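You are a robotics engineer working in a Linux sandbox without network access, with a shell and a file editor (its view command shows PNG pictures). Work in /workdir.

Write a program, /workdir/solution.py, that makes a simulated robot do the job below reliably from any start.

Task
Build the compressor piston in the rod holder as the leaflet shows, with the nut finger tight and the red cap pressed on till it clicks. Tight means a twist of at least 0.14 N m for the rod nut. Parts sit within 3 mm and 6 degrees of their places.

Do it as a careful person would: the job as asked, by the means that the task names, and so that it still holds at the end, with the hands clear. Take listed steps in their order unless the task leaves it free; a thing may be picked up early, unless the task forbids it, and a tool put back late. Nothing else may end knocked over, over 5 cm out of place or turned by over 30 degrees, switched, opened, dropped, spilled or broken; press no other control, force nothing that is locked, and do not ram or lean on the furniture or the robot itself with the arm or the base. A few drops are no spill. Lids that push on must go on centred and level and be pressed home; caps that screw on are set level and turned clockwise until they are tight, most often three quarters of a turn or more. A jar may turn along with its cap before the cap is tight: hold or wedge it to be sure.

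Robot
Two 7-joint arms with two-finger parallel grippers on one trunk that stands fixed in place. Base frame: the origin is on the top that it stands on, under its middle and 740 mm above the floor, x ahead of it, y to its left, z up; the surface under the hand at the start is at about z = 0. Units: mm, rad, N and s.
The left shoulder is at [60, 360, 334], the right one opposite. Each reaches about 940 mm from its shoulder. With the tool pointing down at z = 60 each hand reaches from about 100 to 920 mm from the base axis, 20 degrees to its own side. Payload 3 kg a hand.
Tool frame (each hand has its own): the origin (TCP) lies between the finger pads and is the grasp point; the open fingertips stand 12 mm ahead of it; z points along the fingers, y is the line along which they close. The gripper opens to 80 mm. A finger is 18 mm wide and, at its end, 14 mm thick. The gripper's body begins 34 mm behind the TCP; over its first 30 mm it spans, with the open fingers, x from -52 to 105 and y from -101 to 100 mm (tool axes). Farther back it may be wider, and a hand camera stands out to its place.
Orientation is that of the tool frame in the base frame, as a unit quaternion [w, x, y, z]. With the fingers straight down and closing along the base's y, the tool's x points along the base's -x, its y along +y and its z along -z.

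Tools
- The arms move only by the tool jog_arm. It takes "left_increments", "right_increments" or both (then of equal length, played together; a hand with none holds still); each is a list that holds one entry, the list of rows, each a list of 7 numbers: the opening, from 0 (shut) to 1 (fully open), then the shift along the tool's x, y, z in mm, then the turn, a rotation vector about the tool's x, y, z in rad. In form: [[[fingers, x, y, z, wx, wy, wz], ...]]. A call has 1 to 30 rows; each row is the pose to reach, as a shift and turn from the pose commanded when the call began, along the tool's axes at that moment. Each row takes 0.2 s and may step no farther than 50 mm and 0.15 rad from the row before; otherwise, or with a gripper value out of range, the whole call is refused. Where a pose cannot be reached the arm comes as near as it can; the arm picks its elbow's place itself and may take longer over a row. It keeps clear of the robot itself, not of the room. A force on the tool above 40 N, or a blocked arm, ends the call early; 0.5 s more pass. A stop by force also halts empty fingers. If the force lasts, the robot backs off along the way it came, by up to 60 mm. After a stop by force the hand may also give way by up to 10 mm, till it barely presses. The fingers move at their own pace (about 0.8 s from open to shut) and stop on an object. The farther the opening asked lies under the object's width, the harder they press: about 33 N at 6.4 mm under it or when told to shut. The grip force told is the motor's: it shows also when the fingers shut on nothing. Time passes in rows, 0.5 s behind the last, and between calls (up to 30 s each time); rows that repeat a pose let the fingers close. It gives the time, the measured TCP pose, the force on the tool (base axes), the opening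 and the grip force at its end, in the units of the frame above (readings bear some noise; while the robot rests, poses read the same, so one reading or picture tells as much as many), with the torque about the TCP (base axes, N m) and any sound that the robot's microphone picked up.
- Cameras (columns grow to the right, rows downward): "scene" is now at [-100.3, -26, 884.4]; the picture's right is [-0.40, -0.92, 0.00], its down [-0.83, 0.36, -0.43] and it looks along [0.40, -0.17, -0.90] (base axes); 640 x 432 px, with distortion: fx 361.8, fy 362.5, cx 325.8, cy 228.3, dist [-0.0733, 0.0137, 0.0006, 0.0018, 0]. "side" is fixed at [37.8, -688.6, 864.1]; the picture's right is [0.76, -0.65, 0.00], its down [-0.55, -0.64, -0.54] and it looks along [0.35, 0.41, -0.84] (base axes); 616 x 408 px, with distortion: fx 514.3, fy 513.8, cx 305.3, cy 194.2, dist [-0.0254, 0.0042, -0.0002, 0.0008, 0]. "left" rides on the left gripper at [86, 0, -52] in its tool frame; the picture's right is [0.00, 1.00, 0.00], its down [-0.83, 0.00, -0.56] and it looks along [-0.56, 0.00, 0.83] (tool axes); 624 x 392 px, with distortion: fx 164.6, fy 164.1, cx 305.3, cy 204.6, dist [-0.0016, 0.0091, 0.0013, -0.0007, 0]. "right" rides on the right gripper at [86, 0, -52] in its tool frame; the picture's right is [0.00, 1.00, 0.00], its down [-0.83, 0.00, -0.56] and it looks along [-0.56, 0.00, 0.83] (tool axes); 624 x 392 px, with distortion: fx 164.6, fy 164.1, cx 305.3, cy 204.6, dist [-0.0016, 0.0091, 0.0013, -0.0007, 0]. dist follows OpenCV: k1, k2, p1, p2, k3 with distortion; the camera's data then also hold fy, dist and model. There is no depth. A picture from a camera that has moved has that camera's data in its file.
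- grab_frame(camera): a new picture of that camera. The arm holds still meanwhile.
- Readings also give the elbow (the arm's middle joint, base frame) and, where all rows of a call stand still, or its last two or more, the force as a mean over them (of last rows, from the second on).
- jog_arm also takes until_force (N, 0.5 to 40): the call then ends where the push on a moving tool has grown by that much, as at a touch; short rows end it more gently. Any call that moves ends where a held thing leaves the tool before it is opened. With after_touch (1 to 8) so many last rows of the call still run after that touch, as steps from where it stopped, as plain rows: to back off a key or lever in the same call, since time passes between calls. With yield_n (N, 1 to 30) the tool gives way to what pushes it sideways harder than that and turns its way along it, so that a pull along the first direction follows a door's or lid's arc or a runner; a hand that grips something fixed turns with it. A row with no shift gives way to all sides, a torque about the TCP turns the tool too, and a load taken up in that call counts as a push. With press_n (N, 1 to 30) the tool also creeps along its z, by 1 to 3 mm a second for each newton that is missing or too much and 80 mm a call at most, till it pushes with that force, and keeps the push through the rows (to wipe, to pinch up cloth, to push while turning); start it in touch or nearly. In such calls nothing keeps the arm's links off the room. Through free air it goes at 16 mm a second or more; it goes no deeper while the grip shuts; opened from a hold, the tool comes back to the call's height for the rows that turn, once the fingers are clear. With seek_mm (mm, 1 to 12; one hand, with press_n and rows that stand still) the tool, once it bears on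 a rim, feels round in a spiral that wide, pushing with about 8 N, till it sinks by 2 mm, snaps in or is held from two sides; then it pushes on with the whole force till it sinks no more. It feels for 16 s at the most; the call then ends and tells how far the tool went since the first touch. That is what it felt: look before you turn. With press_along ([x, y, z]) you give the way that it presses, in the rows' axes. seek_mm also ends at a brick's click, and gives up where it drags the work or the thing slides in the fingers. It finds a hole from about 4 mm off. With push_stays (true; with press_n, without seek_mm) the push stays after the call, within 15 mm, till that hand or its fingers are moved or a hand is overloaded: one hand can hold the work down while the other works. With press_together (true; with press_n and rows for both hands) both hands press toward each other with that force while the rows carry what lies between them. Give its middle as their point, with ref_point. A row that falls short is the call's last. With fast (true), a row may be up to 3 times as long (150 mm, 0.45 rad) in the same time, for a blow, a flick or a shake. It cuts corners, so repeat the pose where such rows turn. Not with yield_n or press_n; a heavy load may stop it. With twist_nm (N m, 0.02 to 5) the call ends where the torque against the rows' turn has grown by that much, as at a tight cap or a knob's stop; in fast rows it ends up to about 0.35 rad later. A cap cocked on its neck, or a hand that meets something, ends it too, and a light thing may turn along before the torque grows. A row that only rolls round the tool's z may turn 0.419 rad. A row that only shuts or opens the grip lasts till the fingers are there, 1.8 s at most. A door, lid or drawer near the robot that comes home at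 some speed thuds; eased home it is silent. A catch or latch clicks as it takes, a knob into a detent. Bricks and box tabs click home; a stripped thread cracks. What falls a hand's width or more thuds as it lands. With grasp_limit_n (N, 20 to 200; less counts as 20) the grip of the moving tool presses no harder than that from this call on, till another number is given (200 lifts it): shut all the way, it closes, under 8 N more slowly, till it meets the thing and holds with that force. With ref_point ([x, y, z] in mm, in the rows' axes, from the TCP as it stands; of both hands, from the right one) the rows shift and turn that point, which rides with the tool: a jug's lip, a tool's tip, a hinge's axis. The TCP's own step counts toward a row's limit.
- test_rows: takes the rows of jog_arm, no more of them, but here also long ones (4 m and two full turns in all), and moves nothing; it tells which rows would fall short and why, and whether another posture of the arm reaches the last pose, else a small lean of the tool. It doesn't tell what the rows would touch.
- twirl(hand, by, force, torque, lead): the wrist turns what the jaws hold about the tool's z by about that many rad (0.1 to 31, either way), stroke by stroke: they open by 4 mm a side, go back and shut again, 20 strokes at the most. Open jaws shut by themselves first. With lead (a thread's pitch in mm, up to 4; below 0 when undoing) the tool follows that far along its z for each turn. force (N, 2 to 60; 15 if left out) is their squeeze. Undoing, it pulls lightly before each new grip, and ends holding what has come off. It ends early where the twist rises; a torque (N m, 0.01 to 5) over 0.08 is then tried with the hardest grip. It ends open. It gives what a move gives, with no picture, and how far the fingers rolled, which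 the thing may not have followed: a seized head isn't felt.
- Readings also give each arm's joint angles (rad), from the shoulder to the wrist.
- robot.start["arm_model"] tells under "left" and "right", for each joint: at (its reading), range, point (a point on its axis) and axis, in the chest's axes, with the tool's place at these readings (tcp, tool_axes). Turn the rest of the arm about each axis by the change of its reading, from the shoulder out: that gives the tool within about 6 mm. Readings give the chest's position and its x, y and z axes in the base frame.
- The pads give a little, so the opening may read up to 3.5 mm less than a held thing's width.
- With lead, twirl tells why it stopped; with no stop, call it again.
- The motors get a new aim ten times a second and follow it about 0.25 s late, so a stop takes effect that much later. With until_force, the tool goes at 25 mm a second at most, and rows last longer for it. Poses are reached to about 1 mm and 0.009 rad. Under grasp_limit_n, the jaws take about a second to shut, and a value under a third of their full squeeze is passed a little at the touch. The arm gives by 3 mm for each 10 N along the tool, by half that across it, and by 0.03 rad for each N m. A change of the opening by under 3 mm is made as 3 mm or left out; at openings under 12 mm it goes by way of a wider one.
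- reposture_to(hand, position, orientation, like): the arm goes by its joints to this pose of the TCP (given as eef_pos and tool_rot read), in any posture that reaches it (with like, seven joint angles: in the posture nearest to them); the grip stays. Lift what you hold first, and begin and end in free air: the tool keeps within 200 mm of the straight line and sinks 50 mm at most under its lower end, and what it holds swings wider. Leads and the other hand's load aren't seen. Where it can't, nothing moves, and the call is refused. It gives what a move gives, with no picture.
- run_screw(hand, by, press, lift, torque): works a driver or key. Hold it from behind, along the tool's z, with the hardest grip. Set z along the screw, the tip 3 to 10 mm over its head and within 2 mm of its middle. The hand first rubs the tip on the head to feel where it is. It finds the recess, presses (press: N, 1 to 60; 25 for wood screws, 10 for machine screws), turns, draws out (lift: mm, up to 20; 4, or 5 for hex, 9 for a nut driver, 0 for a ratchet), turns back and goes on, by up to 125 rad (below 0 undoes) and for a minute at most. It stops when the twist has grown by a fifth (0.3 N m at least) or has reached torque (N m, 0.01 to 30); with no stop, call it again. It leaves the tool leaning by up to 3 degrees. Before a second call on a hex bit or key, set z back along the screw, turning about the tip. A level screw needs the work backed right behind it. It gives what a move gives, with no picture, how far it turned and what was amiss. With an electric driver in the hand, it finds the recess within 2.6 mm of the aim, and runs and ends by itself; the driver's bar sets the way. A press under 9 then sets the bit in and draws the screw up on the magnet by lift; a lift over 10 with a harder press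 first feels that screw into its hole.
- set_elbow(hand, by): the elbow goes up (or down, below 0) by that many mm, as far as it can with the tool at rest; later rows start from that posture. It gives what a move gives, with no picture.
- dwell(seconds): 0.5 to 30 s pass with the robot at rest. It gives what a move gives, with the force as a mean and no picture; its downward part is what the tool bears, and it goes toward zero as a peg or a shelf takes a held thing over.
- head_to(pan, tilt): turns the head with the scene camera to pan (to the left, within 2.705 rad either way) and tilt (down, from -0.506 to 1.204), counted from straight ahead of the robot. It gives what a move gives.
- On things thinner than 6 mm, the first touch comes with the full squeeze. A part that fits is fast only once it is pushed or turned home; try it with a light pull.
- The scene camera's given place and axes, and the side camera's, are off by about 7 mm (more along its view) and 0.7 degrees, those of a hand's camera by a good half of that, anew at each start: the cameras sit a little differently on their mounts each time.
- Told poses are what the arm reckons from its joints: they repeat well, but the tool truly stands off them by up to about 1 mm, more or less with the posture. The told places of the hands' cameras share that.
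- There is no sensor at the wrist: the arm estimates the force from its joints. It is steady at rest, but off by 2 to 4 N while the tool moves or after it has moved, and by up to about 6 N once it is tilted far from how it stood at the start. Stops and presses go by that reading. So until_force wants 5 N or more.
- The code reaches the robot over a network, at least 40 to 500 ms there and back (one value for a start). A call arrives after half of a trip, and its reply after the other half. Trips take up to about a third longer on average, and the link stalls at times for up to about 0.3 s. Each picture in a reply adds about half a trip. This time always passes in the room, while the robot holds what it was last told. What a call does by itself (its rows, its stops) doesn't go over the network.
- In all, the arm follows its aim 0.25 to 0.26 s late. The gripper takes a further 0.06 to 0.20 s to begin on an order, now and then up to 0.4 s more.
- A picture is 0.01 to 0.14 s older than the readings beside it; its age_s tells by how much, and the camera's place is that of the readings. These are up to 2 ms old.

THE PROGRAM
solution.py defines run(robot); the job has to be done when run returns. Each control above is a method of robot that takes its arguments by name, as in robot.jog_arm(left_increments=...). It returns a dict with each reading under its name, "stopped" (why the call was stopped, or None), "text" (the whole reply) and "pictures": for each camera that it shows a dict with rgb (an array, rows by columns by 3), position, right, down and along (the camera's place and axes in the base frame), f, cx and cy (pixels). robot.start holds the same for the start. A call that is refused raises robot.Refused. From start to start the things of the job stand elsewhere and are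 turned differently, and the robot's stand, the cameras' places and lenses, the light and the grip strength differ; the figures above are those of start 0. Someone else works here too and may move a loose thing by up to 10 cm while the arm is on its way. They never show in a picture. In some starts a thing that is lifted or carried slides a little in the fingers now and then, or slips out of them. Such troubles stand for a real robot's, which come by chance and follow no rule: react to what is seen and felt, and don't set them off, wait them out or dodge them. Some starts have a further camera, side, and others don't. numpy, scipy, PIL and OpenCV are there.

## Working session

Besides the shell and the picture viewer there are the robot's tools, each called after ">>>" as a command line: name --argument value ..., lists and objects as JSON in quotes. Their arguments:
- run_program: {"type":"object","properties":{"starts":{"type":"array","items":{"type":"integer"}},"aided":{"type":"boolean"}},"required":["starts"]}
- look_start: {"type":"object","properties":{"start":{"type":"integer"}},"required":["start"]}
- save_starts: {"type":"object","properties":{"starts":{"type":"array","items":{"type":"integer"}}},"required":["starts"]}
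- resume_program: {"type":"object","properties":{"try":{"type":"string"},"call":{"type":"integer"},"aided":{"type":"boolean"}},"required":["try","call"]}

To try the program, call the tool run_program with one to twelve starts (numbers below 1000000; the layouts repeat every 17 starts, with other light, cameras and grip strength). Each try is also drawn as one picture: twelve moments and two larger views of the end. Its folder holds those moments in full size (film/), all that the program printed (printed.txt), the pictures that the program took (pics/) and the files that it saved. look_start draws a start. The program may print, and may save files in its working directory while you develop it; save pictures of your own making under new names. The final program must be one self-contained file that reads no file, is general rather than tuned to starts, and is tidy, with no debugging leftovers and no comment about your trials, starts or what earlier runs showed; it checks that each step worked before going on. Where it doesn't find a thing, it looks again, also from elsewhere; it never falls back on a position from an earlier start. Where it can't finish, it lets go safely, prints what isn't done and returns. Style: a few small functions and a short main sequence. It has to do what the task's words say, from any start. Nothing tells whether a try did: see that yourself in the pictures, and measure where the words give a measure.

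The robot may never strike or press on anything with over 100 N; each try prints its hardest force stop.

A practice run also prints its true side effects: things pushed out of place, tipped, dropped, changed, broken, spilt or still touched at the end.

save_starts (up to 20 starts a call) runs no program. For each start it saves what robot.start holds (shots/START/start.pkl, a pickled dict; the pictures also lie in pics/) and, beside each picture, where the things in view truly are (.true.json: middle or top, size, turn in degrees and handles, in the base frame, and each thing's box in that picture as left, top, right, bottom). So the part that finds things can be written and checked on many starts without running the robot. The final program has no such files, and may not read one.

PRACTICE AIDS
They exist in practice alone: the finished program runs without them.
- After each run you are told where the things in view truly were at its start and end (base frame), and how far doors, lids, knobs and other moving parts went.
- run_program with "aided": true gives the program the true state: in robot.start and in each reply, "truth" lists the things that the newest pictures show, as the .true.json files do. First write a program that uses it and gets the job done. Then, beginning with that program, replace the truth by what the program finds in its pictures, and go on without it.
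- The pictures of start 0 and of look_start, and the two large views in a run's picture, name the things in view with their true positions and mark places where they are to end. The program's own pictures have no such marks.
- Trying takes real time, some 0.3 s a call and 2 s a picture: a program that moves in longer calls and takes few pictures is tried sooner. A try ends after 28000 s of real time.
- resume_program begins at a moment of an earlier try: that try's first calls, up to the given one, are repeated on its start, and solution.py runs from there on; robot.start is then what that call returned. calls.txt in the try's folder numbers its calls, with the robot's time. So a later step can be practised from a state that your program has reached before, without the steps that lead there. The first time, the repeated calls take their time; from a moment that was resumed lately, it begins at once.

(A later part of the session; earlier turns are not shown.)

```bash
cd /workdir; cat dev/s4_job.py; cat dev/shim.py; cat dev/mk
```

```text
# ---------------------------------------------------------------- the bench

# Parts in the leaflet's order: kind, and the foot's place along the holder and its height once it is seated.
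Member = namedtuple('Member', 'kind x z')
STEPS = [Member(*step) for step in (
    ('rod', 0, 10), ('bottom plate', 0, 80), ('rider band', 0, 88), ('ring carrier', 0, 100), ('scraper ring', 0, 105),
    ('ring carrier', 0, 113.5), ('sealing ring', 0, 118.5), ('ring carrier', 0, 127), ('sealing ring', 0, 132),
    ('band carrier', 0, 140), ('rider band', 0, 145), ('dowel pin', -17, 145), ('dowel pin', 17, 145),
    ('top plate', 0, 157), ('washer', 0, 167), ('nut', 0, 171), ('cap', 0, 186))]
IN_RACK = [Member('rod', 0, 10), Member('dowel pin', 50, 10), Member('dowel pin', 80, 10), Member('washer', 112, 18)]
ROUNDS = {'rider band': (23, 28), 'scraper ring': (22, 28), 'sealing ring': (22, 28), 'nut': (5, 10), 'cap': (0, 9)}
EYE = (86, 0, -52)  # the camera in the tool frame
YAWS = np.radians(np.arange(-180, 180, 15))
Part = namedtuple('Part', 'kind where slot', defaults=(None,))


def blocks_of(shape, where):
    return [Block(*placed(np.array([p.x, 0, p.top]), where), *(
        (0, where[3], p.length / 2, p.width / 2) if p.sides == 4 else (p.length / 2,))) for p in shape if p.solid]


def seat_of(member, where):
    """Where a member is, in an assembly that stands at `where`."""
    return np.r_[placed(np.array([member.x, 0, member.z]), where), where[3:]]


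class Bench:
    """What is known of the table: the fixtures, the loose parts and the parts already built in."""

    def __init__(self, arms, middle):
        self.near, self.far = arms  # the arm on the holder's side, and the one that helps where that cannot reach
        self.arm, self.middle, self.surveys = self.far, middle, 0
        self.fixed = [WALL, Block(580, 0, 270, 0, 0, 140, 2000)]
        self.loose, self.built, self.visited = [], [], []
        self.stack = self.rack = None

    def blocks(self, stack=True):
        blocks = self.fixed + [block for part in self.loose for block in blocks_of(SHAPES[part.kind], part.where)]
        if stack and self.built:
            blocks += blocks_of(assembly(self.built[:11] + self.built[13:]), self.stack)
        return blocks

    def work_with(self, arm):
        if arm is not self.arm:
            self.arm.park(self.blocks())
            arm.read(self.arm.reply)
            self.arm = arm
            if arm.holder is not None:
                self.stack = np.r_[arm.holder[:3], self.stack[3:]]

    def view(self, place, offset, z, yaw, lean):
        """A picture from a height and an offset beside a place, with about this yaw."""
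        poses = [[pose_at(place[:2] + turn(2, a)[:2, :2] @ offset, z, a, lean, EYE)] for a in YAWS]
        self.arm.approach(poses, self.blocks(), 2 * wrap(YAWS - yaw) ** 2)
        return self.arm.look()

    def overview(self):
        """Pictures of the whole table, from other places each time."""
        x, y = ((340, 0), (300, 70), (380, -70))[self.surveys % 3]
        self.surveys += 1
        self.work_with(self.near)
        return [self.view((x, self.middle + y + side * 210), (0, 0), 430, 0, 0.35) for side in (1, 0, -1)]

    def calibrate(self, holder, pictures):
        """Learn from the empty holder how the working arm's camera sits on its mount, and where the holder is."""
        views = ((-30, 0), 170, 0, 0.72), ((30, 60), 260, -1.5, 0.72), ((-30, -40), 170, 1.5, 0.72), ((-130, 0), 160, 0, 0)
        pictures = pictures + [self.view(holder, *view) for view in views]
        found = fit(pictures, SHAPES['holder'], holder, [10, 10, 0, 0.05, 0], 14, np.repeat([4, 0.01], 3))
        note('holder', found.where, found.share); note('mount', self.arm.mount * [1, 1, 1, 1e3, 1e3, 1e3])
        self.stack = self.arm.holder = found.where

    def survey(self):
        """Find holder, leaflet, rack and parts, and calibrate both hands."""
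        for _ in range(3):
            pictures = self.overview()
            plan = Plan(pictures, self.middle)
            scores, (holder, rack, leaflet) = zip(
                plan.oblong('holder', 110, 60, np.arange(-np.pi, 0, 0.08)),
                plan.oblong('cream', 164, 63, np.arange(-np.pi, 0, 0.08)),
                plan.oblong('cream', 420, 30, np.arange(-2.1, -1, 0.03), open_behind=True))
            note('fixtures', np.array(scores, float), holder, rack, leaflet)
            if min(scores) > 0.4:
                break
        else:
            raise Trouble('holder, rack and leaflet were not all found')
        behind = heading(leaflet[3] + np.pi / 2)
        self.fixed = [WALL] + blocks_of(SHAPES['holder'], holder) + [
            Block(*(leaflet[:2] + behind * (d + 85)), (d + 25) * 1.8, 0, leaflet[3], 215, 105) for d in range(0, 150, 25)]
        ends = [np.r_[rack[:2] - 52 * heading(yaw), 0, yaw, 0] for yaw in (rack[3], rack[3] + np.pi)]
        self.loose = [Part('rod', seat_of(IN_RACK[0], end)) for end in ends]
        self.calibrate(holder, pictures)
        fits = [fit(pictures, SHAPES['rack'] + assembly(IN_RACK), end, [10, 10, 0, 0.05, 0], 5) for end in ends]
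        note('rack', *[x for f in fits for x in f])
        self.rack = max(fits, key=lambda f: f.score).where
        self.fixed += blocks_of(SHAPES['rack'], self.rack)
        self.list_parts(pictures)
        self.work_with(self.far)
        self.calibrate(self.stack, [self.view(self.stack, (0, side * 150), 430, 0, 0.35) for side in (-1, 1)])

    def list_parts(self, pictures):
        plan, wanted = Plan(pictures, self.middle), [step.kind for step in STEPS[len(self.built):]]
        self.loose = [Part(slot.kind, seat_of(slot, self.rack), slot) for slot in IN_RACK if slot.kind in wanted]
        self.loose += [Part(kind, np.r_[place, 0, 0, 0]) for kind, size in ROUNDS.items()
                       for place, _ in plan.rounds(kind, *size)]
        faces = sorted((plate_face(pictures, place) for place, _ in plan.rounds('plate', 9, 25)), key=lambda f: f[1])
        plain, holed = [w for holes, _, w in faces if not holes], [w for holes, _, w in faces[::-1] if holes]
        for places, first, rest in ((plain, 'bottom plate', 'ring carrier'), (holed, 'band carrier', 'top plate')):
            self.loose += [Part(first if first in wanted and not k else rest, where) for k, where in enumerate(places)]
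        for p in self.loose: note('  loose', *p[:2])

    def free_places(self):
        """Some places with room round them, clear of the holder and the near arm's base, and handy for the working arm."""
        places = np.array([(x, self.middle + y, 0) for x in range(220, 421, 20) for y in range(-320, 321, 20)])
        blocks = self.blocks() + [Block(*self.stack[:2], 1, 80), Block(*SHOULDERS[self.near.side][:2], 1, 220)]
        room = np.min([distance_to(block, places) for block in blocks], 0)
        return places[np.argsort(np.abs(places - SHOULDERS[self.arm.side])[:, 1] / 20 - np.minimum(room, 60))[:4]]

    def reluctance(self, part):
        """Parts near the holder are taken first; those by the arm's base, or where the hand has been, come last."""
        base, holder, *visits = (np.linalg.norm(part.where[:2] - place[:2])
                                 for place in (SHOULDERS[self.near.side], self.stack, *self.visited))
        return holder + 1000 * (base < 200) + 2000 * sum(visit < 10 for visit in visits)

    def claim(self, kind, afresh):
        """Strike a part of this kind off the list, looking round again if need be."""
        for looks in range(3):
            if looks or afresh:
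                self.list_parts(self.overview())
            part = min((part for part in self.loose if part.kind == kind), key=self.reluctance, default=None)
            if part:
                self.loose = [other for other in self.loose if other is not part and other.kind != 'rod']
                self.visited.append(part.where)
                return part
        raise Trouble('it is nowhere to be seen')


# ---------------------------------------------------------------- the job

# How a part is taken: the tool's leans, the point of the tool that comes onto the part's axis, that point's height
# over the part's foot, the fingers' opening before and their opening with the part between them.
Hold = namedtuple('Hold', 'leans point height opening width')
STEEP, GENTLE, UPRIGHT, CORNER = (0.72, 0.82, 0.9), (0.45, 0.65, 0.85), (0, 0.25, 0.5), (-8, 0, 11)
HOLDS = {
    'rod': Hold((0,), (0, 0, 0), 156, 44, 11.5),
    'bottom plate': Hold(STEEP[:1], CORNER, 13, 66, 45.1),
    'ring carrier': Hold(STEEP, CORNER, 8, 66, 40.8),
    'band carrier': Hold(STEEP, CORNER, 10, 66, 45.1),
    'top plate': Hold(STEEP[:2], CORNER, 3.5, 70, 53),
    'rider band': Hold(STEEP[:2], CORNER, 4, 72, 55),
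    'scraper ring': Hold(STEEP[:2], CORNER, 3, 72, 55),
    'sealing ring': Hold(STEEP[:2], CORNER, 3, 72, 55),
    'dowel pin': Hold((0,), (-3.5, 0, 0), 25.5, 20, 4.9),
    'washer': Hold(GENTLE, (-7, 0, 11), 2.6, 40, 22.5),
    'nut': Hold(GENTLE, (-6, 0, 11), 4.5, 36, 18.4),
    'cap': Hold(GENTLE, (-6, 0, 11), 5, 36, 18.1),
}
KEYED = ('rod', 'band carrier', 'top plate')  # these go in two ways round only
SOLID = ('rod', 'dowel pin', 'cap')  # all others have the rod through them
ROD_TOP = 195
RIMS = {'rod': 44, 'dowel pin': 157}  # heights of the holes that these go into
THREAD_START = 182  # height of the nut's foot before it is turned
ABOVE = 225  # height of the tool from which the empty fingers clear the rod
SHIFTS = [(*(r * heading(k * 2 * np.pi / n)), 0) for r, n in ((0, 1), (1.8, 6), (3.4, 12)) for k in range(n)]
TWISTS = [(0, 0, sign * angle) for angle in np.arange(1, 9) * 0.05 for sign in (1, -1)]
# A part in the hand: its foot in the tool frame, its yaw less the tool's, and the lean at which it is level.
Held = namedtuple('Held', 'foot yaw lean')


class Errand:
    """One part's way from the table to its seat."""

    def __init__(self, bench, step):
        self.bench, self.step, self.kind, self.hold = bench, step, step.kind, HOLDS[step.kind]
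        self.held = None  # how the part sits in the fingers
        self.way_back = None  # the poses by which it was last taken up
        self.high = None  # how far over its seat it rests, if it is on the stack
        self.claims, self.tight = 0, False

    @property
    def arm(self):
        return self.bench.arm

    def seat(self):
        """Only a pin's seat is taken from where the stack was last seen; all other parts are centred on the holder."""
        return seat_of(self.step, self.bench.stack if self.step.x else self.arm.holder)

    def leans(self):
        """The leans with which the part can be seated; low on the rod, the camera would meet it at steeper ones."""
        return self.hold.leans if self.step.z >= 100 else self.hold.leans[:1]

    def yaws_at_stack(self):
        """Only a pin is so near the rod that the hand has to come from one side."""
        if self.kind != 'dowel pin':
            return YAWS
        return self.bench.stack[3] + np.pi * (self.step.x > 0) + np.array([0, -0.25, 0.25])

    def spot(self, part, span, tolerance):
        """Measure the part, or the rack that it stands in, from where the camera is."""
        bench = self.bench
        if part.slot:
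            found = fit([self.arm.look()], SHAPES['rack'] + assembly([part.slot]), bench.rack, [3, 3, 0, 0.03, 0], 4)
            bench.rack = found.where
            found = found._replace(where=seat_of(part.slot, bench.rack))
        else:
            found = locate([self.arm.look()], self.kind, part.where, span)
        note('  spot', self.kind, found.where, found.share, np.linalg.norm(found.where[:2] - part.where[:2]))
        if found.share < 0.25 or np.linalg.norm(found.where[:2] - part.where[:2]) > tolerance:
            raise Trouble('it is not where it was')
        return part._replace(where=found.where)

    def way_down(self, part, yaw, lean):
        middle = placed(np.array([0, 0, self.hold.height]), part.where)
        grasp = pose_at(middle, middle[2], yaw, lean, self.hold.point)
        return [at_height(grasp, grasp[2] + 42 if self.high is None else ABOVE), grasp]

    def reach_for(self, part, yaws):
        """Bring a hand over the part: the near one if it can, and if at all possible with a lean that suits the seat."""
        bench, leans = self.bench, self.leans()
        options = [(bench.near, leans), (bench.far, leans)]
        if not part.slot and self.high is None:
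            options += [(bench.far, UPRIGHT), (bench.near, UPRIGHT)]
        for arm, leans in options:
            bench.work_with(arm)
            arm.opening = self.hold.opening
            with suppress(NoWay):
                choices = [self.way_down(part, yaw, lean) for lean in leans for yaw in yaws]
                penalties = np.repeat(np.arange(len(leans)) / 2, len(yaws))
                return arm.approach(choices, bench.blocks(stack=self.high is None), penalties)[0, 3:]
        raise NoWay('neither hand can get at it')

    def pick(self):
        """Take the part up, looking at it again on the way down."""
        if self.high is None:
            self.claims += 1
            part, yaws = self.bench.claim(self.kind, afresh=self.claims > 1), YAWS
        else:
            part, yaws = Part(self.kind, self.seat() + [0, 0, self.high, 0, 0]), self.yaws_at_stack()
        yaw, lean = self.reach_for(part, yaws)
        arm, hold = self.arm, self.hold
        part = self.spot(part, 10, 14)
        if self.kind == 'nut':
            yaw += wrap(part.where[3] + np.pi / 2 - yaw, np.pi / 3)
        over, grasp = self.way_down(part, yaw, lean)
        arm.go(over)
        arm.go(grasp, step=10, until_force=10)
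        part = self.spot(part, 3, 5)
        over, grasp = self.way_down(part, yaw, lean)
        arm.go(grasp)
        arm.grip(0)
        note('  width', arm.width)
        self.check_grip()
        self.held = Held(hold.point + attitude(0, lean).T @ [0, 0, -hold.height], part.where[3] - yaw, lean)
        self.way_back, self.high = [over, grasp], None
        arm.go(over, step=10)
        if lean not in self.leans():
            places = [Part(self.kind, np.r_[place, 0, 0]) for place in self.bench.free_places()]
            self.set_down([self.way_down(place, yaw, lean) for place in places for yaw in YAWS])
            raise Trouble('it had to be moved out of a tight spot')

    def check_grip(self):
        if abs(self.arm.width - self.hold.width) > 2:
            raise Trouble('it is not between the fingers')

    def gauge(self):
        """Feel on the holder's top how far the rod hangs out of the fingers."""
        arm = self.arm
        slide = arm.touch_down(at_height(arm.pose, RIMS['rod'] + self.held.foot[2]), 7, 7)
        note('  gauge', slide)
        self.held = self.held._replace(foot=self.held.foot + [0, 0, slide])
        arm.rise(arm.pose[2] + 20)

    def aim(self):
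        """See how the part now sits in the fingers or, for a pin, where its hole is."""
        arm, bench, picture, lean = self.arm, self.bench, self.arm.look(), self.arm.pose[4]
        self.check_grip()
        if self.kind == 'dowel pin':
            hole = [disc(RIMS[self.kind], RIMS[self.kind], 6.8, self.step.x)]
            found = fit([picture], hole, np.r_[arm.holder[:3], bench.stack[3:]], [1, 1, 0, 0.3, 0], 10)
            note('  goal', found.where - arm.holder, found.share)
            bench.stack = found.where
            return
        guess = np.r_[attitude(0, lean) @ self.held.foot, self.held.yaw, 0]
        spread = [2, 0.5, 3, 0.1 * (self.kind in SYMMETRY), 0]
        found = fit([picture.seen_from(np.r_[arm.position, arm.pose[3:]])], SHAPES[self.kind], guess, spread, 4)
        note('  held', found.where - guess, found.share)
        if found.share > 0.25:
            self.held = Held(attitude(0, lean).T @ np.r_[found.where[:2], guess[2]], found.where[3], self.held.lean)

    def way_to_seat(self, yaw):
        """The poses well over the rim that the part has to pass, just over that rim, and on the seat."""
        goal, rim = self.seat(), RIMS.get(self.kind, ROD_TOP)
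        heights = 85 if self.kind == 'rod' else ROD_TOP + 20, rim + 7, THREAD_START if self.kind == 'nut' else goal[2]
        return [pose_at(goal, z, yaw, self.held.lean, self.held.foot) for z in heights]

    def lower(self, yaw):
        """Lower the part till it bears; where it catches, lift it a little and try close by."""
        arm = self.arm
        arm.go(*self.way_to_seat(yaw)[:2], step=15)
        arm.read(arm.reply)
        for x, y, twist in SHIFTS[:7] + TWISTS * (self.kind in ('rod', 'top plate')) + SHIFTS[7:]:
            seated = self.way_to_seat(yaw + twist)[-1] + [x, y, 0, 0, 0]
            high = arm.touch_down(seated, arm.pose[2] - seated[2], 6)
            note('  lower', np.array([x, y, twist]), arm.position - seated[:3], arm.reply['stopped'])
            self.check_grip()
            if high < 5.5:
                return
            arm.rise(arm.pose[2] + 3)
        if self.kind == 'rod':
            self.held = self.held._replace(yaw=self.held.yaw + np.pi / 4)
        if self.kind in SOLID or self.step.z + high > 178:
            raise Trouble('it does not go down onto its seat')

    def place(self):
        """Bring the part over its seat, put it down and let go."""
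        arm, bench, keyed = self.arm, self.bench, self.kind in KEYED
        yaws = bench.stack[3] - self.held.yaw + np.array([0, np.pi]) if keyed else self.yaws_at_stack()
        aside = {'rod': 19, 'dowel pin': 35}.get(self.kind, 70)
        routes = [[back_off(way[0], aside), *way] for way in map(self.way_to_seat, yaws)]
        yaw = arm.approach(routes, bench.blocks(stack=False))[0, 3]
        if self.kind == 'rod':
            self.gauge()
        self.aim()
        if keyed:
            yaw += wrap(bench.stack[3] - self.held.yaw - yaw, np.pi)
        self.lower(yaw)
        if self.kind == 'cap':
            arm.move(arm.pose - [0, 0, 10, 0, 0], step=2, until_force=18)
        if self.kind == 'top plate':
            error = wrap(arm.holder[3] - self.held.yaw - arm.pose[3], np.pi)
            note('  align', error)
            arm.go(at_height(self.way_to_seat(arm.pose[3] + error)[-1], arm.pose[2]))
            bench.stack = arm.holder
        self.let_go()

    def let_go(self):
        self.held = None
        self.arm.grip(self.hold.opening)
        self.arm.leave()

    def tighten(self):
        """Take the nut from above and turn it down its thread till the twist rises."""
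        arm, z = self.arm, THREAD_START if self.high is None else self.step.z + self.high
        arm.opening = self.hold.opening
        routes = [[pose_at(self.seat(), height, yaw) for height in (ABOVE, z + 15)] for yaw in YAWS]
        arm.go(arm.approach(routes, self.bench.blocks(stack=False))[-1], step=6, until_force=10)
        for _ in range(3):
            angle = np.clip((arm.position[2] - self.step.z - 12.5) * 2 * np.pi / 1.75, 3, 20)
            arm.read(arm.robot.twirl(hand=arm.side, by=float(angle), lead=1.75, torque=0.25))
            note('  twirl', arm.position, arm.reply['stopped'])
            if arm.reply['stopped']:
                break
        self.tight = 'twist' in (arm.reply['stopped'] or '')
        self.let_go()

    def deliver(self):
        if self.kind != 'nut' or self.high is None:
            if not self.held:
                self.pick()
            self.place()
        if self.kind == 'nut':
            self.tighten()

    def recover(self):
        """After a mishap, keep hold of the part only if it is still between the fingers."""
        if self.held:
            self.arm.grip(0)
        if not self.held or abs(self.arm.width - self.hold.width) > 2:
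            self.let_go()

    def is_seated(self):
        """Press on the part's top with the fingertips, and feel whether it is there and all the way down."""
        arm, hold, slanted = self.arm, HOLDS[self.kind], self.kind not in ('rod', 'dowel pin')
        if self.held or self.way_back is None:
            return False
        top = self.step.z + max(prism.top for prism in SHAPES[self.kind])
        tip = (-9 if slanted else hold.point[0], 0, 12)
        touches = [pose_at(self.seat(), top, yaw, 0.72 * slanted, tip) for yaw in self.yaws_at_stack()]
        arm.opening = 0 if self.kind in SOLID else max(hold.width - 6, 15)
        touch = arm.approach([[at_height(t, CARRY), t] for t in touches], self.bench.blocks(stack=False))[-1]
        high = arm.touch_down(touch, 6, 9, 25 if self.kind == 'cap' else 8)
        note('  pat', high, arm.reply['stopped'], arm.sounds)
        arm.leave()
        self.high = high if high > -2.5 else None
        return -2.5 < high < 1.8 and (self.tight or self.kind != 'nut')

    def set_down(self, routes):
        self.arm.touch_down(self.arm.approach(routes, self.bench.blocks(stack=len(routes) > 1))[-1], 8, 3)
        self.let_go()


def build_in(bench, step):
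    """Get one part onto its seat, going on from wherever a mishap leaves it."""
    errand = Errand(bench, step)
    note('STEP', *step)
    for _ in range(10):
        try:
            errand.deliver()
        except Trouble as trouble:
            print(f'{step.kind}: {trouble}')
            note('TROUBLE', trouble)
            errand.recover()
        if errand.is_seated():
            bench.built.append(step)
            return
    if errand.held:
        errand.set_down([errand.way_back])
    raise Trouble(f'the {step.kind} could not be seated')


def find_holder(robot, arms):
    """The holder's rough place from the head's camera; if it does not show, with the arms aside and the head turned."""
    picture = robot.start['pictures']['scene']
    for pan in (0.4, -0.4, 0.0, None):
        score, where = Plan([Picture(picture, np.zeros(6))], 0).oblong('holder', 110, 60, np.radians([-120, -90, -60, 0]))
        if score > 0.4:
            return where
        if pan is None:
            raise Trouble('the rod holder is nowhere to be seen')
        for arm in arms:
            arm.park([WALL])
        robot.head_to(pan=pan, tilt=1.12)
        picture = robot.grab_frame(camera='scene')['pictures']['scene']


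def run(robot):
    steps, arms = list(STEPS), [Arm(robot, 'right'), Arm(robot, 'left')]
    try:
        middle = find_holder(robot, arms)[1]
        bench = Bench(arms if middle < 0 else arms[::-1], middle)
        bench.survey()
        while steps:
            build_in(bench, steps[0])
            steps.pop(0)
        bench.arm.rise(330)
        print('The piston is built' + ('.' if 'snap' in bench.arm.sounds else ', but the cap was not heard to click.'))
    except Trouble as trouble:
        print(f'Stopped: {trouble}. Not built in: {", ".join(step.kind for step in steps) or "nothing"}.')


# ---- development only: logs every call and keeps every picture
import pickle as _pickle, traceback as _tb, time as _time
class _Log:
    def __init__(s, robot):
        s.robot = robot; s.start = robot.start; s.Refused = robot.Refused; s.n = 0; s.f = open('log.txt', 'w'); s.last = robot.start
        _pickle.dump({k: v for k, v in robot.start.items()}, open('start.pkl', 'wb'))
    def __getattr__(s, name):
        def call(**kw):
            s.n += 1
            side = kw.get('hand') or (kw.get('camera') if kw.get('camera') in ('left', 'right') else 'left' if 'left_increments' in kw else 'right')
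            extra = {k: (np.round(v, 2).tolist() if isinstance(v, (list, float)) else v) for k, v in kw.items() if 'incr' not in k and k not in ('position', 'orientation', 'hand')}
            who = '/'.join(f.name for f in _tb.extract_stack()[:-1] if 'solution' in f.filename and f.name not in ('run', 'move', '<listcomp>', '<lambda>', '_run'))
            try: r = getattr(s.robot, name)(**kw)
            except s.Refused as e:
                s.n -= 1
                print('REFUSED', name, side, extra, e, file=s.f, flush=True); raise
            if name == 'grab_frame':
                l = s.last
                _pickle.dump(dict(pic=r['pictures'][kw['camera']], p=np.array(l[side + '_eef_pos']), R=Rotation.from_quat(np.roll(l[side + '_tool_rot'], -1)).as_matrix(), w=l[side + '_gripper_width'], truth=r.get('truth'), who=who), open('p%03d.pkl' % s.n, 'wb'))
                print(s.n, 'PIC', who, file=s.f, flush=True)
            elif 'time' in r and side + '_eef_pos' in r:
                s.last = r
                known = ('time', 'left_', 'right_', 'chest', 'head', 'left joints', 'right joints', 'stops so', 'stopped in')
                rest = [l for l in r['text'].split('\n') if not l.startswith(known)]
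                print(s.n, name, side[0], who, 't', r['time'], 'p', r[side + '_eef_pos'], 'w', r[side + '_gripper_width'], 'F', r[side + '_ft_force'],
                      'q', np.round(r[side + '_joint angles'], 2).tolist(), extra or '', ' | '.join(rest), file=s.f, flush=True)
            elif 'every row is in reach' not in r['text']: print(s.n, name, extra, r['text'][:300], file=s.f, flush=True)
            return r
        return call
_run = run
def note(*a):
    print(*[np.round(x, 2).tolist() if isinstance(x, (np.ndarray, float, np.floating)) else x for x in a], file=_LOG.f, flush=True)
def run(robot):
    global _LOG
    _LOG = _Log(robot); t = _time.process_time()
    _run(_LOG)
    print('robot time', _LOG.last['time'], 'calls', _LOG.n, 'cpu', round(_time.process_time() - t))
#!/bin/bash
cd /workdir; cat dev/s1_geom.py dev/s2_vision.py dev/s3_motion.py dev/s4_job.py dev/shim.py > solution.py; python -c "import ast;ast.parse(open('solution.py').read())"; python -m pyflakes solution.py 2>/dev/null; wc -l solution.py
```

```bash
cd /workdir; cat /tmp/ed.py; echo ----; cat dev/lib.py; echo ----; cat dev/t6.py; echo ----; cat dev/plan.py; echo ----; cat dev/fake.py; echo ---; cat dev/x3.py; echo ---; cat dev/slips.py; cat dev/py; cat dev/lg; cat dev/tr.py; cat dev/shw.py; ls runs | tail -30
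```

```text
import re
def sub(f,a,b):
    s=open(f).read(); assert s.count(a)==1,(f,a,s.count(a)); open(f,'w').write(s.replace(a,b))
def between(f,a,b,new):
    s=open(f).read(); i=s.index(a); j=s.index(b,i+1); open(f,'w').write(s[:i]+new+s[j:])
M='/workdir/dev/s3_motion.py'; J='/workdir/dev/s4_job.py'; V='/workdir/dev/s2_vision.py'; G='/workdir/dev/s1_geom.py'; S='/workdir/dev/shim.py'
----
import pickle, glob, time
for _f in ('s1_geom','s2_vision','s3_motion'): exec(compile(open(f'/workdir/dev/{_f}.py').read(),_f,'exec'))
from cam import save
from lp import hcat, vcat
np.set_printoptions(precision=2,suppress=True,linewidth=200)
def P(path, mount=None):
    d=pickle.load(open(path,'rb')); p=Picture(d['pic'], np.zeros(6) if mount is None else mount); p.info=d; c,r=int(p.data['cx']),int(p.data['cy']); p.clear[r+42:,c-100:c+100]=0; return p
def overlay(p, items, k=4, pad=12, box=None):
    """items: (shape, where)"""
    px=[p.project(placed(p.edges_of(sh,w),w)) for sh,w in items]; a=np.concatenate(px).ravel()
    x0,x1,y0,y1=box or (max(0,int(a.real.min())-pad),min(624,int(a.real.max())+pad),max(0,int(a.imag.min())-pad),min(392,int(a.imag.max())+pad))
    im=cv2.resize(p.data['rgb'][y0:y1,x0:x1],None,fx=k,fy=k,interpolation=cv2.INTER_CUBIC)
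    for (sh,w),e in zip(items,px):
        st=p.match(placed(p.edges_of(sh,w),w),0)[3]
        for z,s in zip(e.mean(1),st):
            if abs(z)<2000: cv2.circle(im,(int(((z.real-x0+.5)*k-.5)*8),int(((z.imag-y0+.5)*k-.5)*8)),9,(0,255,0) if s>0.4 else (255,0,0),-1,cv2.LINE_AA,3)
    return im[::-1,::-1].copy()
import re
def runlog(d):
    L=open(d+'/log.txt').read(); m=np.array(eval(re.search(r'^mount (\[.*\])',L,re.M).group(1)))/[1,1,1,1e3,1e3,1e3] if '\nmount' in L else np.array(eval(re.search(r'^holder .* (\[.*\])',L,re.M).group(1)))
    return L,m
def tool_pose(p):
    R=p.info['R']; yaw=np.arctan2(-R[0,1],R[1,1]); return np.r_[p.info['p'],yaw,np.arctan2(-R[:2,2]@heading(yaw),-R[2,2])]
----
from lib import *
from PIL import Image
import sys
note=lambda *a:None
exec(open('/workdir/dev/s4_job.py').read())
def plans(run,ns,nb):
    d='runs/'+run; L,m=runlog(d); first=[int(x) for x in re.findall(r'^(\d+) PIC .*survey/overview',L,re.M)][-3:]
    h=np.array(eval(re.search(r'^holder (\[.*?\])',L,re.M).group(1))); mid=round(h[1])
    a=Plan([P(d+'/p%03d.pkl'%n,m) for n in first],mid); pics=[P(d+'/p%03d.pkl'%n,m) for n in ns]
    leaflet=np.array(eval(re.search(r'^fixtures.* (\[.*?\])$',L,re.M).group(1))); behind = heading(leaflet[3] + np.pi / 2)
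    B=[Block(*(leaflet[:2] + behind * (d + 85)), (d + 25) * 1.8, 0, leaflet[3], 215, 105) for d in range(0, 150, 25)]
    return a,Plan(pics,mid,B+blocks_of(assembly(STEPS[:nb]),h)),pics
ims=[]
for run,ns,nb,kinds in (('030_start99',(560,563,566),12,['dowel pin']),('030_start99',(584,587,590),12,['dowel pin']),('030_start99',(608,611,614),12,['dowel pin']),('030_start85',(177,180,183),0,['rod']),('030_start60',(654,657,660),13,['top plate']),('030_start94',(413,416,419),5,['ring carrier']),
   ('029_start70',(170,173,176),0,['washer','nut','cap','ring carrier']),('029_start75',(176,179,182),0,['washer','nut','cap','rod'])):
    a,b,pics=plans(run,ns,nb); print(run,pics[1].origin)
    for k in kinds: c=[x for x in b.changes(a,k) if x[0]>100]; print('  ',k,len(c),[x.tolist() for x in c[:7]])
    b.changes(a,kinds[0]); ims.append(np.uint8(np.dstack([b.changed*255,(1-b.masks['bare'])*90,(1-b.masks['bare'])*90]))[::-1,::-1])
Image.fromarray(np.vstack([np.hstack(ims[k:k+2]) for k in range(0,len(ims),2)])).save('v/a.png')
----
"""planner offline: best cost for every pick of every layout"""
from fake import *
from truths import things
import sys
note=lambda *a:None
exec(open('/workdir/dev/s2_vision.py').read()); exec(open('/workdir/dev/s4_job.py').read())
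NAME={'rod washer':'washer','rod nut':'nut','thread cap':'cap','piston rod':'rod'}
def bench_of(s):
    T=things(s); A=s in (0,5,14); side='right' if A else 'left'; hy=-180 if A else 220
    r=Fake(s); arm=Arm(r,side); far=Arm(r,arm.other)
    b=Bench([arm,far],hy); b.work_with(arm); b.holder=b.stack=arm.holder=far.holder=np.array([360,hy,0,-np.pi/2,0.])
    leaf=next((t for t in T if t['name']=='leaflet'),None)
    yaw=np.radians(leaf['yaw']) if leaf else -np.pi/2; c=np.array(leaf['centre'][:2]) if leaf else np.array([580,hy-200 if A else -70.])
    behind=heading(yaw+np.pi/2); foot=c-behind*97
    rod=next(t for t in T if t['name']=='piston rod'); b.rack=np.r_[rod['centre'][:2],0,np.radians(rod['yaw']),0]
    b.fixed=[WALL]+blocks_of(SHAPES['holder'],b.holder)+[Block(*(foot+behind*(d+85)),(d+25)*1.8,0,yaw,215,105) for d in range(0,150,25)]+blocks_of(SHAPES['rack'],b.rack)
    b.loose=[Part(m.kind,seat_of(m,b.rack),m) for m in IN_RACK]
    for t in T:
        k=NAME.get(t['name'],t['name'])
        if k in SHAPES and k not in ('rod','dowel pin','washer'): b.loose.append(Part(k,np.r_[t['centre'][:2],0,0,0.]))
    return b
CAPS={9:(284,206),12:(294,220),5:(414,-282),7:(432,208),0:(346,-278)}
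def try_layout(s):
    b=bench_of(s); out=[]; r=b.arm.robot
    if s in CAPS: b.loose.append(Part('cap',np.r_[CAPS[s],0,0,0.]))
    class Seen(Exception): pass
    costs=[]
    ch=Arm.choose
    def choose(self,routes,blocks,penalties=0.0,limit=np.inf):
        route=ch(self,routes,blocks,penalties,limit)
        if route is not None: costs.append(self.last[[np.allclose(r,route) for r in routes].index(True)])
        return route
    stn=Arm.strain
    def strain(self,*a): self.last=stn(self,*a); return self.last
    Arm.strain=strain; Arm.choose=choose; Arm.look=lambda self:None
    b.overview(); b.work_with(b.far)
    for v in [((0,-150),430,0,0.35),((0,150),430,0,0.35),((-30, 0), 170, 0, 0.72), ((30, 60), 260, -1.5, 0.72), ((-30, -40), 170, 1.5, 0.72), ((-130, 0), 160, 0, 0)]: b.view(b.stack,*v)
    out.append('cal %.1f'%max(costs))
    for st in STEPS:
        e=Errand(b,st); costs.clear()
        if not any(p.kind==st.kind for p in b.loose): out.append('?'); b.built.append(st); continue
        part=b.claim(st.kind,False)
        try:
            yaw,lean=e.reach_for(part,YAWS); arm=b.arm; hold=e.hold
            e.held=Held(hold.point + attitude(0, lean).T @ [0, 0, -hold.height], part.where[3] - yaw, lean); e.way_back=1
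            if lean not in e.leans():
                pl=[Part(e.kind, np.r_[place, 0, 0]) for place in b.free_places()]; e.set_down([e.way_down(q,y,lean) for q in pl for y in YAWS])
                out.append('(%s%.2f %.1f)'%('F' if arm is b.far else '',lean,max(costs))); costs.clear()
                yaw,lean=e.reach_for(pl[0],YAWS); arm=b.arm; e.held=Held(hold.point + attitude(0, lean).T @ [0, 0, -hold.height], - yaw, lean)
            e.aim=lambda:None; e.check_grip=lambda:None; e.lower=lambda yaw:None
            e.place()
            if st.kind=='nut': r.twirl=lambda **k:r.reply(); e.tighten()
            e.is_seated(); out.append(('F' if arm is b.far else '')+'%.1f'%max(costs))
        except Trouble as t: out.append('X:'+'/'.join(f.name for f in __import__('traceback').extract_tb(t.__traceback__)[1:]))
        b.built.append(st)
    Arm.choose=ch; Arm.strain=stn
    print(s,' '.join(out),'homes',r.homes,flush=True)
if __name__=='__main__':
  for s in map(int,sys.argv[1:]): try_layout(s)
----
"""kinematic stand-in for the robot, for trying the planner offline"""
import pickle
exec(open('/workdir/dev/s1_geom.py').read()); exec(open('/workdir/dev/s3_motion.py').read())
class Fake:
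    class Refused(Exception): pass
    def __init__(s, start):
        st = pickle.load(open(f'/workdir/shots/{start}/start.pkl', 'rb')); s.q = {k: np.array(st[k + '_joint angles']) for k in ('left', 'right')}
        s.t = 0; s.homes = 0; s.Refused = Fake.Refused; s.start = s.reply(); s.st = st
    def reply(s):
        r = dict(stopped=None, text='every row is in reach', time=s.t)
        for k, q in s.q.items():
            p, R = frames(k, q)[-1]
            r.update({k + '_eef_pos': p.tolist(), k + '_tool_rot': np.roll(Rotation.from_matrix(R).as_quat(), 1).tolist(), k + '_joint angles': q.tolist(), k + '_gripper_width': 80})
        return r
    def test_rows(s, **kw): return s.reply()
    def reposture_to(s, hand, like, **kw): s.q[hand] = np.array(like); s.t += 5; s.homes += 1; return s.reply()
    def jog_arm(s, **kw):
        k = 'left' if 'left_increments' in kw else 'right'; rows = np.array(kw[k + '_increments'][0]); p, R = frames(k, s.q[k])[-1]
        assert len(rows) <= 30
        d = np.diff(np.r_[np.zeros((1, 3)), rows[:, 1:4]], axis=0); assert np.linalg.norm(d, axis=1).max() < 50
        P = p + rows[:, 1:4] @ R.T; Rs = R @ Rotation.from_rotvec(rows[:, 4:]).as_matrix()
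        yaw = np.arctan2(-Rs[:, 0, 1], Rs[:, 1, 1]); lean = np.arctan2(-(Rs[:, :2, 2] * heading(yaw).T).sum(1), -Rs[:, 2, 2])
        q, short = follow(k, s.q[k], np.c_[P, yaw, lean][None]); s.q[k] = q[0, -1]; s.t += 0.2 * len(rows) + 0.8
        return s.reply()
---

import random
def _drop(arm, corners, row=None):
    poses = arm.path([arm.pose, *corners], 40 if row is None else 10, 0.125)[:28]
    k = random.randrange(len(poses)) if row is None else row
    poses = poses[:k + 2]
    rows = arm.rows(poses); R = rows[arm.side + '_increments'][0]
    for r in R[k:]: r[0] = min(1, (arm.width + 12) / 80)
    arm.read(arm.robot.jog_arm(**rows)); arm.opening = min(80, arm.width); arm.robot.dwell(seconds=2)
def _run(robot):
    arms = [Arm(robot, 'right'), Arm(robot, 'left')]
    random.seed(int(robot.start['left_eef_pos'][1] * 10))
    middle = find_holder(robot, arms)[1]
    bench = Bench(arms if middle < 0 else arms[::-1], middle)
    bench.survey()
    for kind, low in (('dowel pin', 1), ('dowel pin', 0), ('washer', random.random() < .5), ('nut', 0), ('cap', 0), ('ring carrier', 0), ('ring carrier', 0), ('band carrier', 0), ('rod', 0)):
        step = next(s for s in STEPS if s.kind == kind); e = Errand(bench, step); note('STEP', *step)
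        try:
            part = min((p for p in bench.loose if p.kind == kind), key=bench.reluctance); bench.loose = [p for p in bench.loose if p is not part]
            bench.claim = lambda *a, **k: part
            e.pick(); arm = bench.arm
            if low:
                arm.go(arm.pose - [0, 0, 15, 0, 0]); _drop(arm, [arm.pose + [0, 0, 40, 0, 0]], 0)
            else:
                arm.leave(); goal = back_off(pose_at(bench.stack, CARRY, arm.pose[3], arm.pose[4]), 70)
                _drop(arm, [goal])
            arm.leave()
        except Exception as t: print(kind, repr(t)); bench.arm.grip(70)
    pictures = bench.overview()
    truth = {}
    for n in range(robot.n - 12, robot.n + 1):
        try: truth.update({(t['name'], tuple(t['centre'])): t for t in _pickle.load(open('p%03d.pkl' % n, 'rb'))['truth']})
        except FileNotFoundError: pass
    for t in truth.values():
        if t['tilt'] > 3 or t['name'] in ('rod washer', 'dowel pin', 'thread cap', 'rod nut'): print(t['name'], t['centre'], t['yaw'], t['tilt'])
        if t['name'] in ('rod washer', 'dowel pin', 'thread cap', 'rod nut', 'piston rod'):
            for yaw in (0.5, -1.2):
                try:
                    bench.arm.opening = 36
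                    bench.arm.approach([[pose_at(t['centre'], 75, a, 0)] for a in YAWS], bench.blocks() + [Block(*t['centre'][:2], 40, 20)], 2 * wrap(YAWS - yaw) ** 2); bench.arm.look(); note('VIEW', robot.n, t['name'], t['centre'])
                except Trouble as e: print(t['name'], e)
---
import glob,re,sys
for f in sorted(glob.glob('/workdir/runs/0[2-9]*/log.txt')+glob.glob('/workdir/runs/1*/log.txt')):
    L=open(f).read().split('\n'); n=0; tg=0; step=''
    for l in L:
        if l.startswith('STEP'): n+=1; step=l[5:]
        k=re.match(r'(\d+) jog_arm \w (\S+) t ([\d.]+) p (\[.*?\])',l)
        if k: m=k
        if k and m[2].endswith('pick/grip'): tg=float(m[3])
        if l.startswith('TROUBLE') and 'left the tool' in l: print(f.split('/')[-2],n,step,'call',m[1],m[2][-28:],'dt %.1f'%(float(m[3])-tg),m[4])
        if l.startswith('TROUBLE') and 'not where' in l: print(f.split('/')[-2],n,step,'MOVED')
#!/bin/bash
PYTHONPATH=$PYTHONPATH:/workdir/dev exec python "$@"
#!/bin/bash
# lg RUN [from-pattern]: the notes of a run
sed -n "/${2:-.}/,\$p" /workdir/runs/$1*/log.txt | grep -vE "^[0-9]+ |loose" | sed 's/stopped in row [0-9]* ([a-z]* hand): //; s/the force on the tool changed by as much as was asked.*/F/; s/; the commanded pose.*//' | cut -c1-150
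"""tr.py RUN NAME [first last]: truth of a thing in each picture, beside the tool pose"""
from lib import *
import sys
d=glob.glob('/workdir/runs/'+sys.argv[1]+'*')[0]; lo,hi=(int(sys.argv[3]),int(sys.argv[4])) if len(sys.argv)>3 else (0,9999)
for f in sorted(glob.glob(d+'/p[0-9]*.pkl')):
    n=int(f.split('/p')[-1][:-4])
    if lo<=n<=hi:
        i=pickle.load(open(f,'rb')); R=i['R']; yaw=np.degrees(np.arctan2(-R[0,1],R[1,1]))
        print(n,i['who'][-22:],i['p'],round(yaw,1),'w',i['w'],[(t['centre'],t['yaw'],t['tilt']) for t in i['truth'] if sys.argv[2] in t['name']])
"""shw.py RUN:n RUN:n ...: pictures side by side (upright)"""
from lib import *
import sys
from PIL import Image
ims=[]
for a in sys.argv[1:]:
    r,n=a.split(':'); d=glob.glob('/workdir/runs/'+r+'*')[0]
    ims.append(pickle.load(open(d+'/p%03d.pkl'%int(n),'rb'))['pic']['rgb'][::-1,::-1])
rows=[np.hstack(ims[k:k+2]+[np.zeros_like(ims[0])]*(2-len(ims[k:k+2]))) for k in range(0,len(ims),2)]
Image.fromarray(np.vstack(rows)).save('/workdir/v/shw.png')
025_start59
025_start60
026_start56
026_start60
027_start60
027_start61
027_start63
027_start68
028_start60
028_start61
028_start63
028_start69
028_start71
028_start73
029_start70
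029_start72
029_start74
029_start75
030_start101
030_start60
030_start71
030_start85
030_start86
030_start88
030_start90
030_start92
030_start93
030_start94
030_start97
030_start99
```

```bash
cd /workdir; python dev/slips.py | tail -80; grep -h TROUBLE runs/030_*/log.txt | sort | uniq -c | sort -rn
```

```text
023_start52 12 dowel pin 145 MOVED
024_start51 4 ring carrier 100 MOVED
024_start53 11 rider band 145 call 272 pick/go dt 1.6 [206.1, -77.8, 54.7]
024_start54 4 ring carrier 100 call 108 place/approach/leave/go dt 3.7 [201.4, 545.9, 202.8]
024_start54 13 dowel pin 145 call 346 place/approach/go dt 7.1 [478.0, 144.4, 254.1]
025_start56 8 ring carrier 0 127 MOVED
025_start57 6 ring carrier 0 113.5 call 135 pick/go dt 1.8 [232.9, 570.3, 64.2]
025_start58 17 cap 0 186 call 395 place/go dt 51.6 [397.0, 156.7, 223.4]
025_start59 8 ring carrier 0 127 MOVED
028_start61 6 ring carrier 0 113.5 call 194 build_in/deliver/pick/go dt 1.6 [233.5, 334.6, 64.3]
028_start63 10 band carrier 0 140 call 333 build_in/deliver/pick/go dt 2.0 [319.5, 374.9, 65.7]
028_start69 9 sealing ring 0 132 call 283 in/deliver/place/approach/go dt 7.6 [429.2, 201.8, 232.4]
030_start101 2 bottom plate 0 80 MOVED
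030_start60 2 bottom plate 0 80 call 102 build_in/deliver/pick/go dt 1.6 [283.5, 252.9, 65.8]
030_start60 14 top plate 0 157 call 457 iver/place/approach/leave/go dt 4.1 [330.7, 431.2, 341.8]
030_start60 14 top plate 0 157 MOVED
030_start60 14 top plate 0 157 MOVED
030_start60 14 top plate 0 157 MOVED
030_start60 14 top plate 0 157 MOVED
030_start85 1 rod 0 10 call 75 in/deliver/place/approach/go dt 6.1 [377.3, -175.0, 241.0]
030_start88 4 ring carrier 0 100 MOVED
030_start90 3 rider band 0 88 MOVED
030_start94 6 ring carrier 0 113.5 call 241 in/deliver/place/approach/go dt 7.1 [428.6, 200.2, 250.1]
030_start94 6 ring carrier 0 113.5 call 298 in/deliver/place/approach/go dt 8.7 [429.2, 200.9, 250.7]
030_start94 6 ring carrier 0 113.5 MOVED
030_start94 6 ring carrier 0 113.5 MOVED
030_start94 6 ring carrier 0 113.5 MOVED
030_start94 6 ring carrier 0 113.5 MOVED
030_start97 2 bottom plate 0 80 call 120 k/set_down/approach/leave/go dt 3.4 [261.9, 251.9, 184.4]
030_start97 4 ring carrier 0 100 call 242 in/deliver/place/approach/go dt 6.5 [432.5, 461.0, 255.1]
030_start97 8 ring carrier 0 127 call 364 build_in/deliver/pick/go dt 1.4 [185.7, 432.0, 55.9]
030_start99 8 ring carrier 0 127 call 281 iver/place/approach/leave/go dt 3.7 [215.0, 49.4, 221.9]
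030_start99 11 rider band 0 145 call 377 iver/place/approach/leave/go dt 2.4 [222.3, -479.5, 59.4]
030_start99 13 dowel pin 17 145 call 453 in/deliver/place/approach/go dt 6.5 [471.8, -76.4, 267.3]
     22 TROUBLE it is not between the fingers
     11 TROUBLE it is not where it was
      5 TROUBLE it is nowhere to be seen
      3 TROUBLE the arm stopped: stopped in row 6 (left hand): the arm was blocked (forearm on something outside); the commanded pose is now the measured one
      3 TROUBLE it had to be moved out of a tight spot
      2 TROUBLE the arm stopped: stopped in row 9 (left hand): the held thing left the tool; the commanded pose is now the measured one
      2 TROUBLE the arm stopped: stopped in row 6 (right hand): the held thing left the tool; the commanded pose is now the measured one
      2 TROUBLE neither hand can get at it
      1 TROUBLE the arm stopped: stopped in row 8 (right hand): the held thing left the tool; the commanded pose is now the measured one
      1 TROUBLE the arm stopped: stopped in row 7 (left hand): the held thing left the tool; the commanded pose is now the measured one
      1 TROUBLE the arm stopped: stopped in row 5 (right hand): the held thing left the tool; the commanded pose is now the measured one
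      1 TROUBLE the arm stopped: stopped in row 5 (left hand): the held thing left the tool; the commanded pose is now the measured one
      1 TROUBLE the arm stopped: stopped in row 5 (left hand): the force on the tool changed by as much as was asked; the commanded pose now lies on the row's line, as far along as the tool got
      1 TROUBLE the arm stopped: stopped in row 17 (left hand): the held thing left the tool; the commanded pose is now the measured one
      1 TROUBLE the arm stopped: stopped in row 11 (right hand): the held thing left the tool; the commanded pose is now the measured one
      1 TROUBLE the arm stopped: stopped in row 1 (right hand): the held thing left the tool; the commanded pose is now the measured one
```

```bash
cd /workdir; grep -n "PIC" runs/030_start99/log.txt | head -4; dev/py dev/shw.py 030_start99:560 030_start99:563 030_start99:566 030_start99:587; cat runs/029_start7*/printed.txt | cut -c1-120 | head -70
```

```text
4:6 PIC survey/overview/view/look
6:9 PIC survey/overview/view/look
8:12 PIC survey/overview/view/look
11:15 PIC survey/calibrate/view/look
dowel pin NoWay('neither hand can get at it')
cap Trouble('it is not where it was')
band carrier Trouble('it is not where it was')
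piston rod the arm stopped: stopped in row 17 (left hand): the force on the tool passed its limit at 40 N (the readings 
piston rod the arm stopped: stopped in row 20 (left hand): the force on the tool passed its limit at 40 N (the readings 
ring carrier [339.0, 23.0, 7.0] 143.0 180
dowel pin [544.0, 405.0, 21.0] -66.0 0
dowel pin the arm stopped: stopped in row 20 (left hand): the force on the tool passed its limit at 40 N (the readings a
dowel pin [556.0, 378.0, 21.0] -66.0 0
rod washer [557.0, 330.0, 12.0] -60.0 0
rod nut [266.0, 141.0, 10.0] 105.0 90
rod nut the hand finds no way there
rod nut the hand finds no way there
robot time 345.4 calls 209 cpu 18
dowel pin NoWay('neither hand can get at it')
piston rod [245.0, 412.0, 13.0] -36.0 95
piston rod the hand finds no way there
piston rod the hand finds no way there
band carrier [369.0, 282.0, 18.0] 158.0 153
rod washer [482.0, 309.0, 20.0] -102.0 0
rod nut [376.0, 95.0, 6.0] -21.0 0
thread cap [420.0, 182.0, 7.0] -109.0 0
robot time 329.6 calls 203 cpu 17
dowel pin NoWay('neither hand can get at it')
piston rod [443.0, 100.0, 13.0] 165.0 95
ring carrier [348.0, -106.0, 7.0] -22.0 180
band carrier [385.0, 293.0, 15.0] -87.0 13
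dowel pin [438.0, 430.0, 21.0] -103.0 0
dowel pin [434.0, 401.0, 24.0] -102.0 20
rod washer [423.0, 371.0, 20.0] -103.0 0
rod nut [311.0, 148.0, 6.0] -76.0 0
robot time 395.9 calls 218 cpu 18
dowel pin NoWay('neither hand can get at it')
piston rod [318.0, 226.0, 47.0] -50.0 117
piston rod the hand finds no way there
piston rod the hand finds no way there
ring carrier [373.0, 327.0, 19.0] -133.0 29
band carrier [419.0, 311.0, 14.0] -74.0 12
dowel pin [474.0, 309.0, 21.0] -108.0 0
dowel pin [465.0, 281.0, 21.0] -108.0 0
rod washer [405.0, 168.0, 2.0] -63.0 180
rod nut [369.0, 89.0, 6.0] -54.0 0
robot time 403.6 calls 217 cpu 17
```

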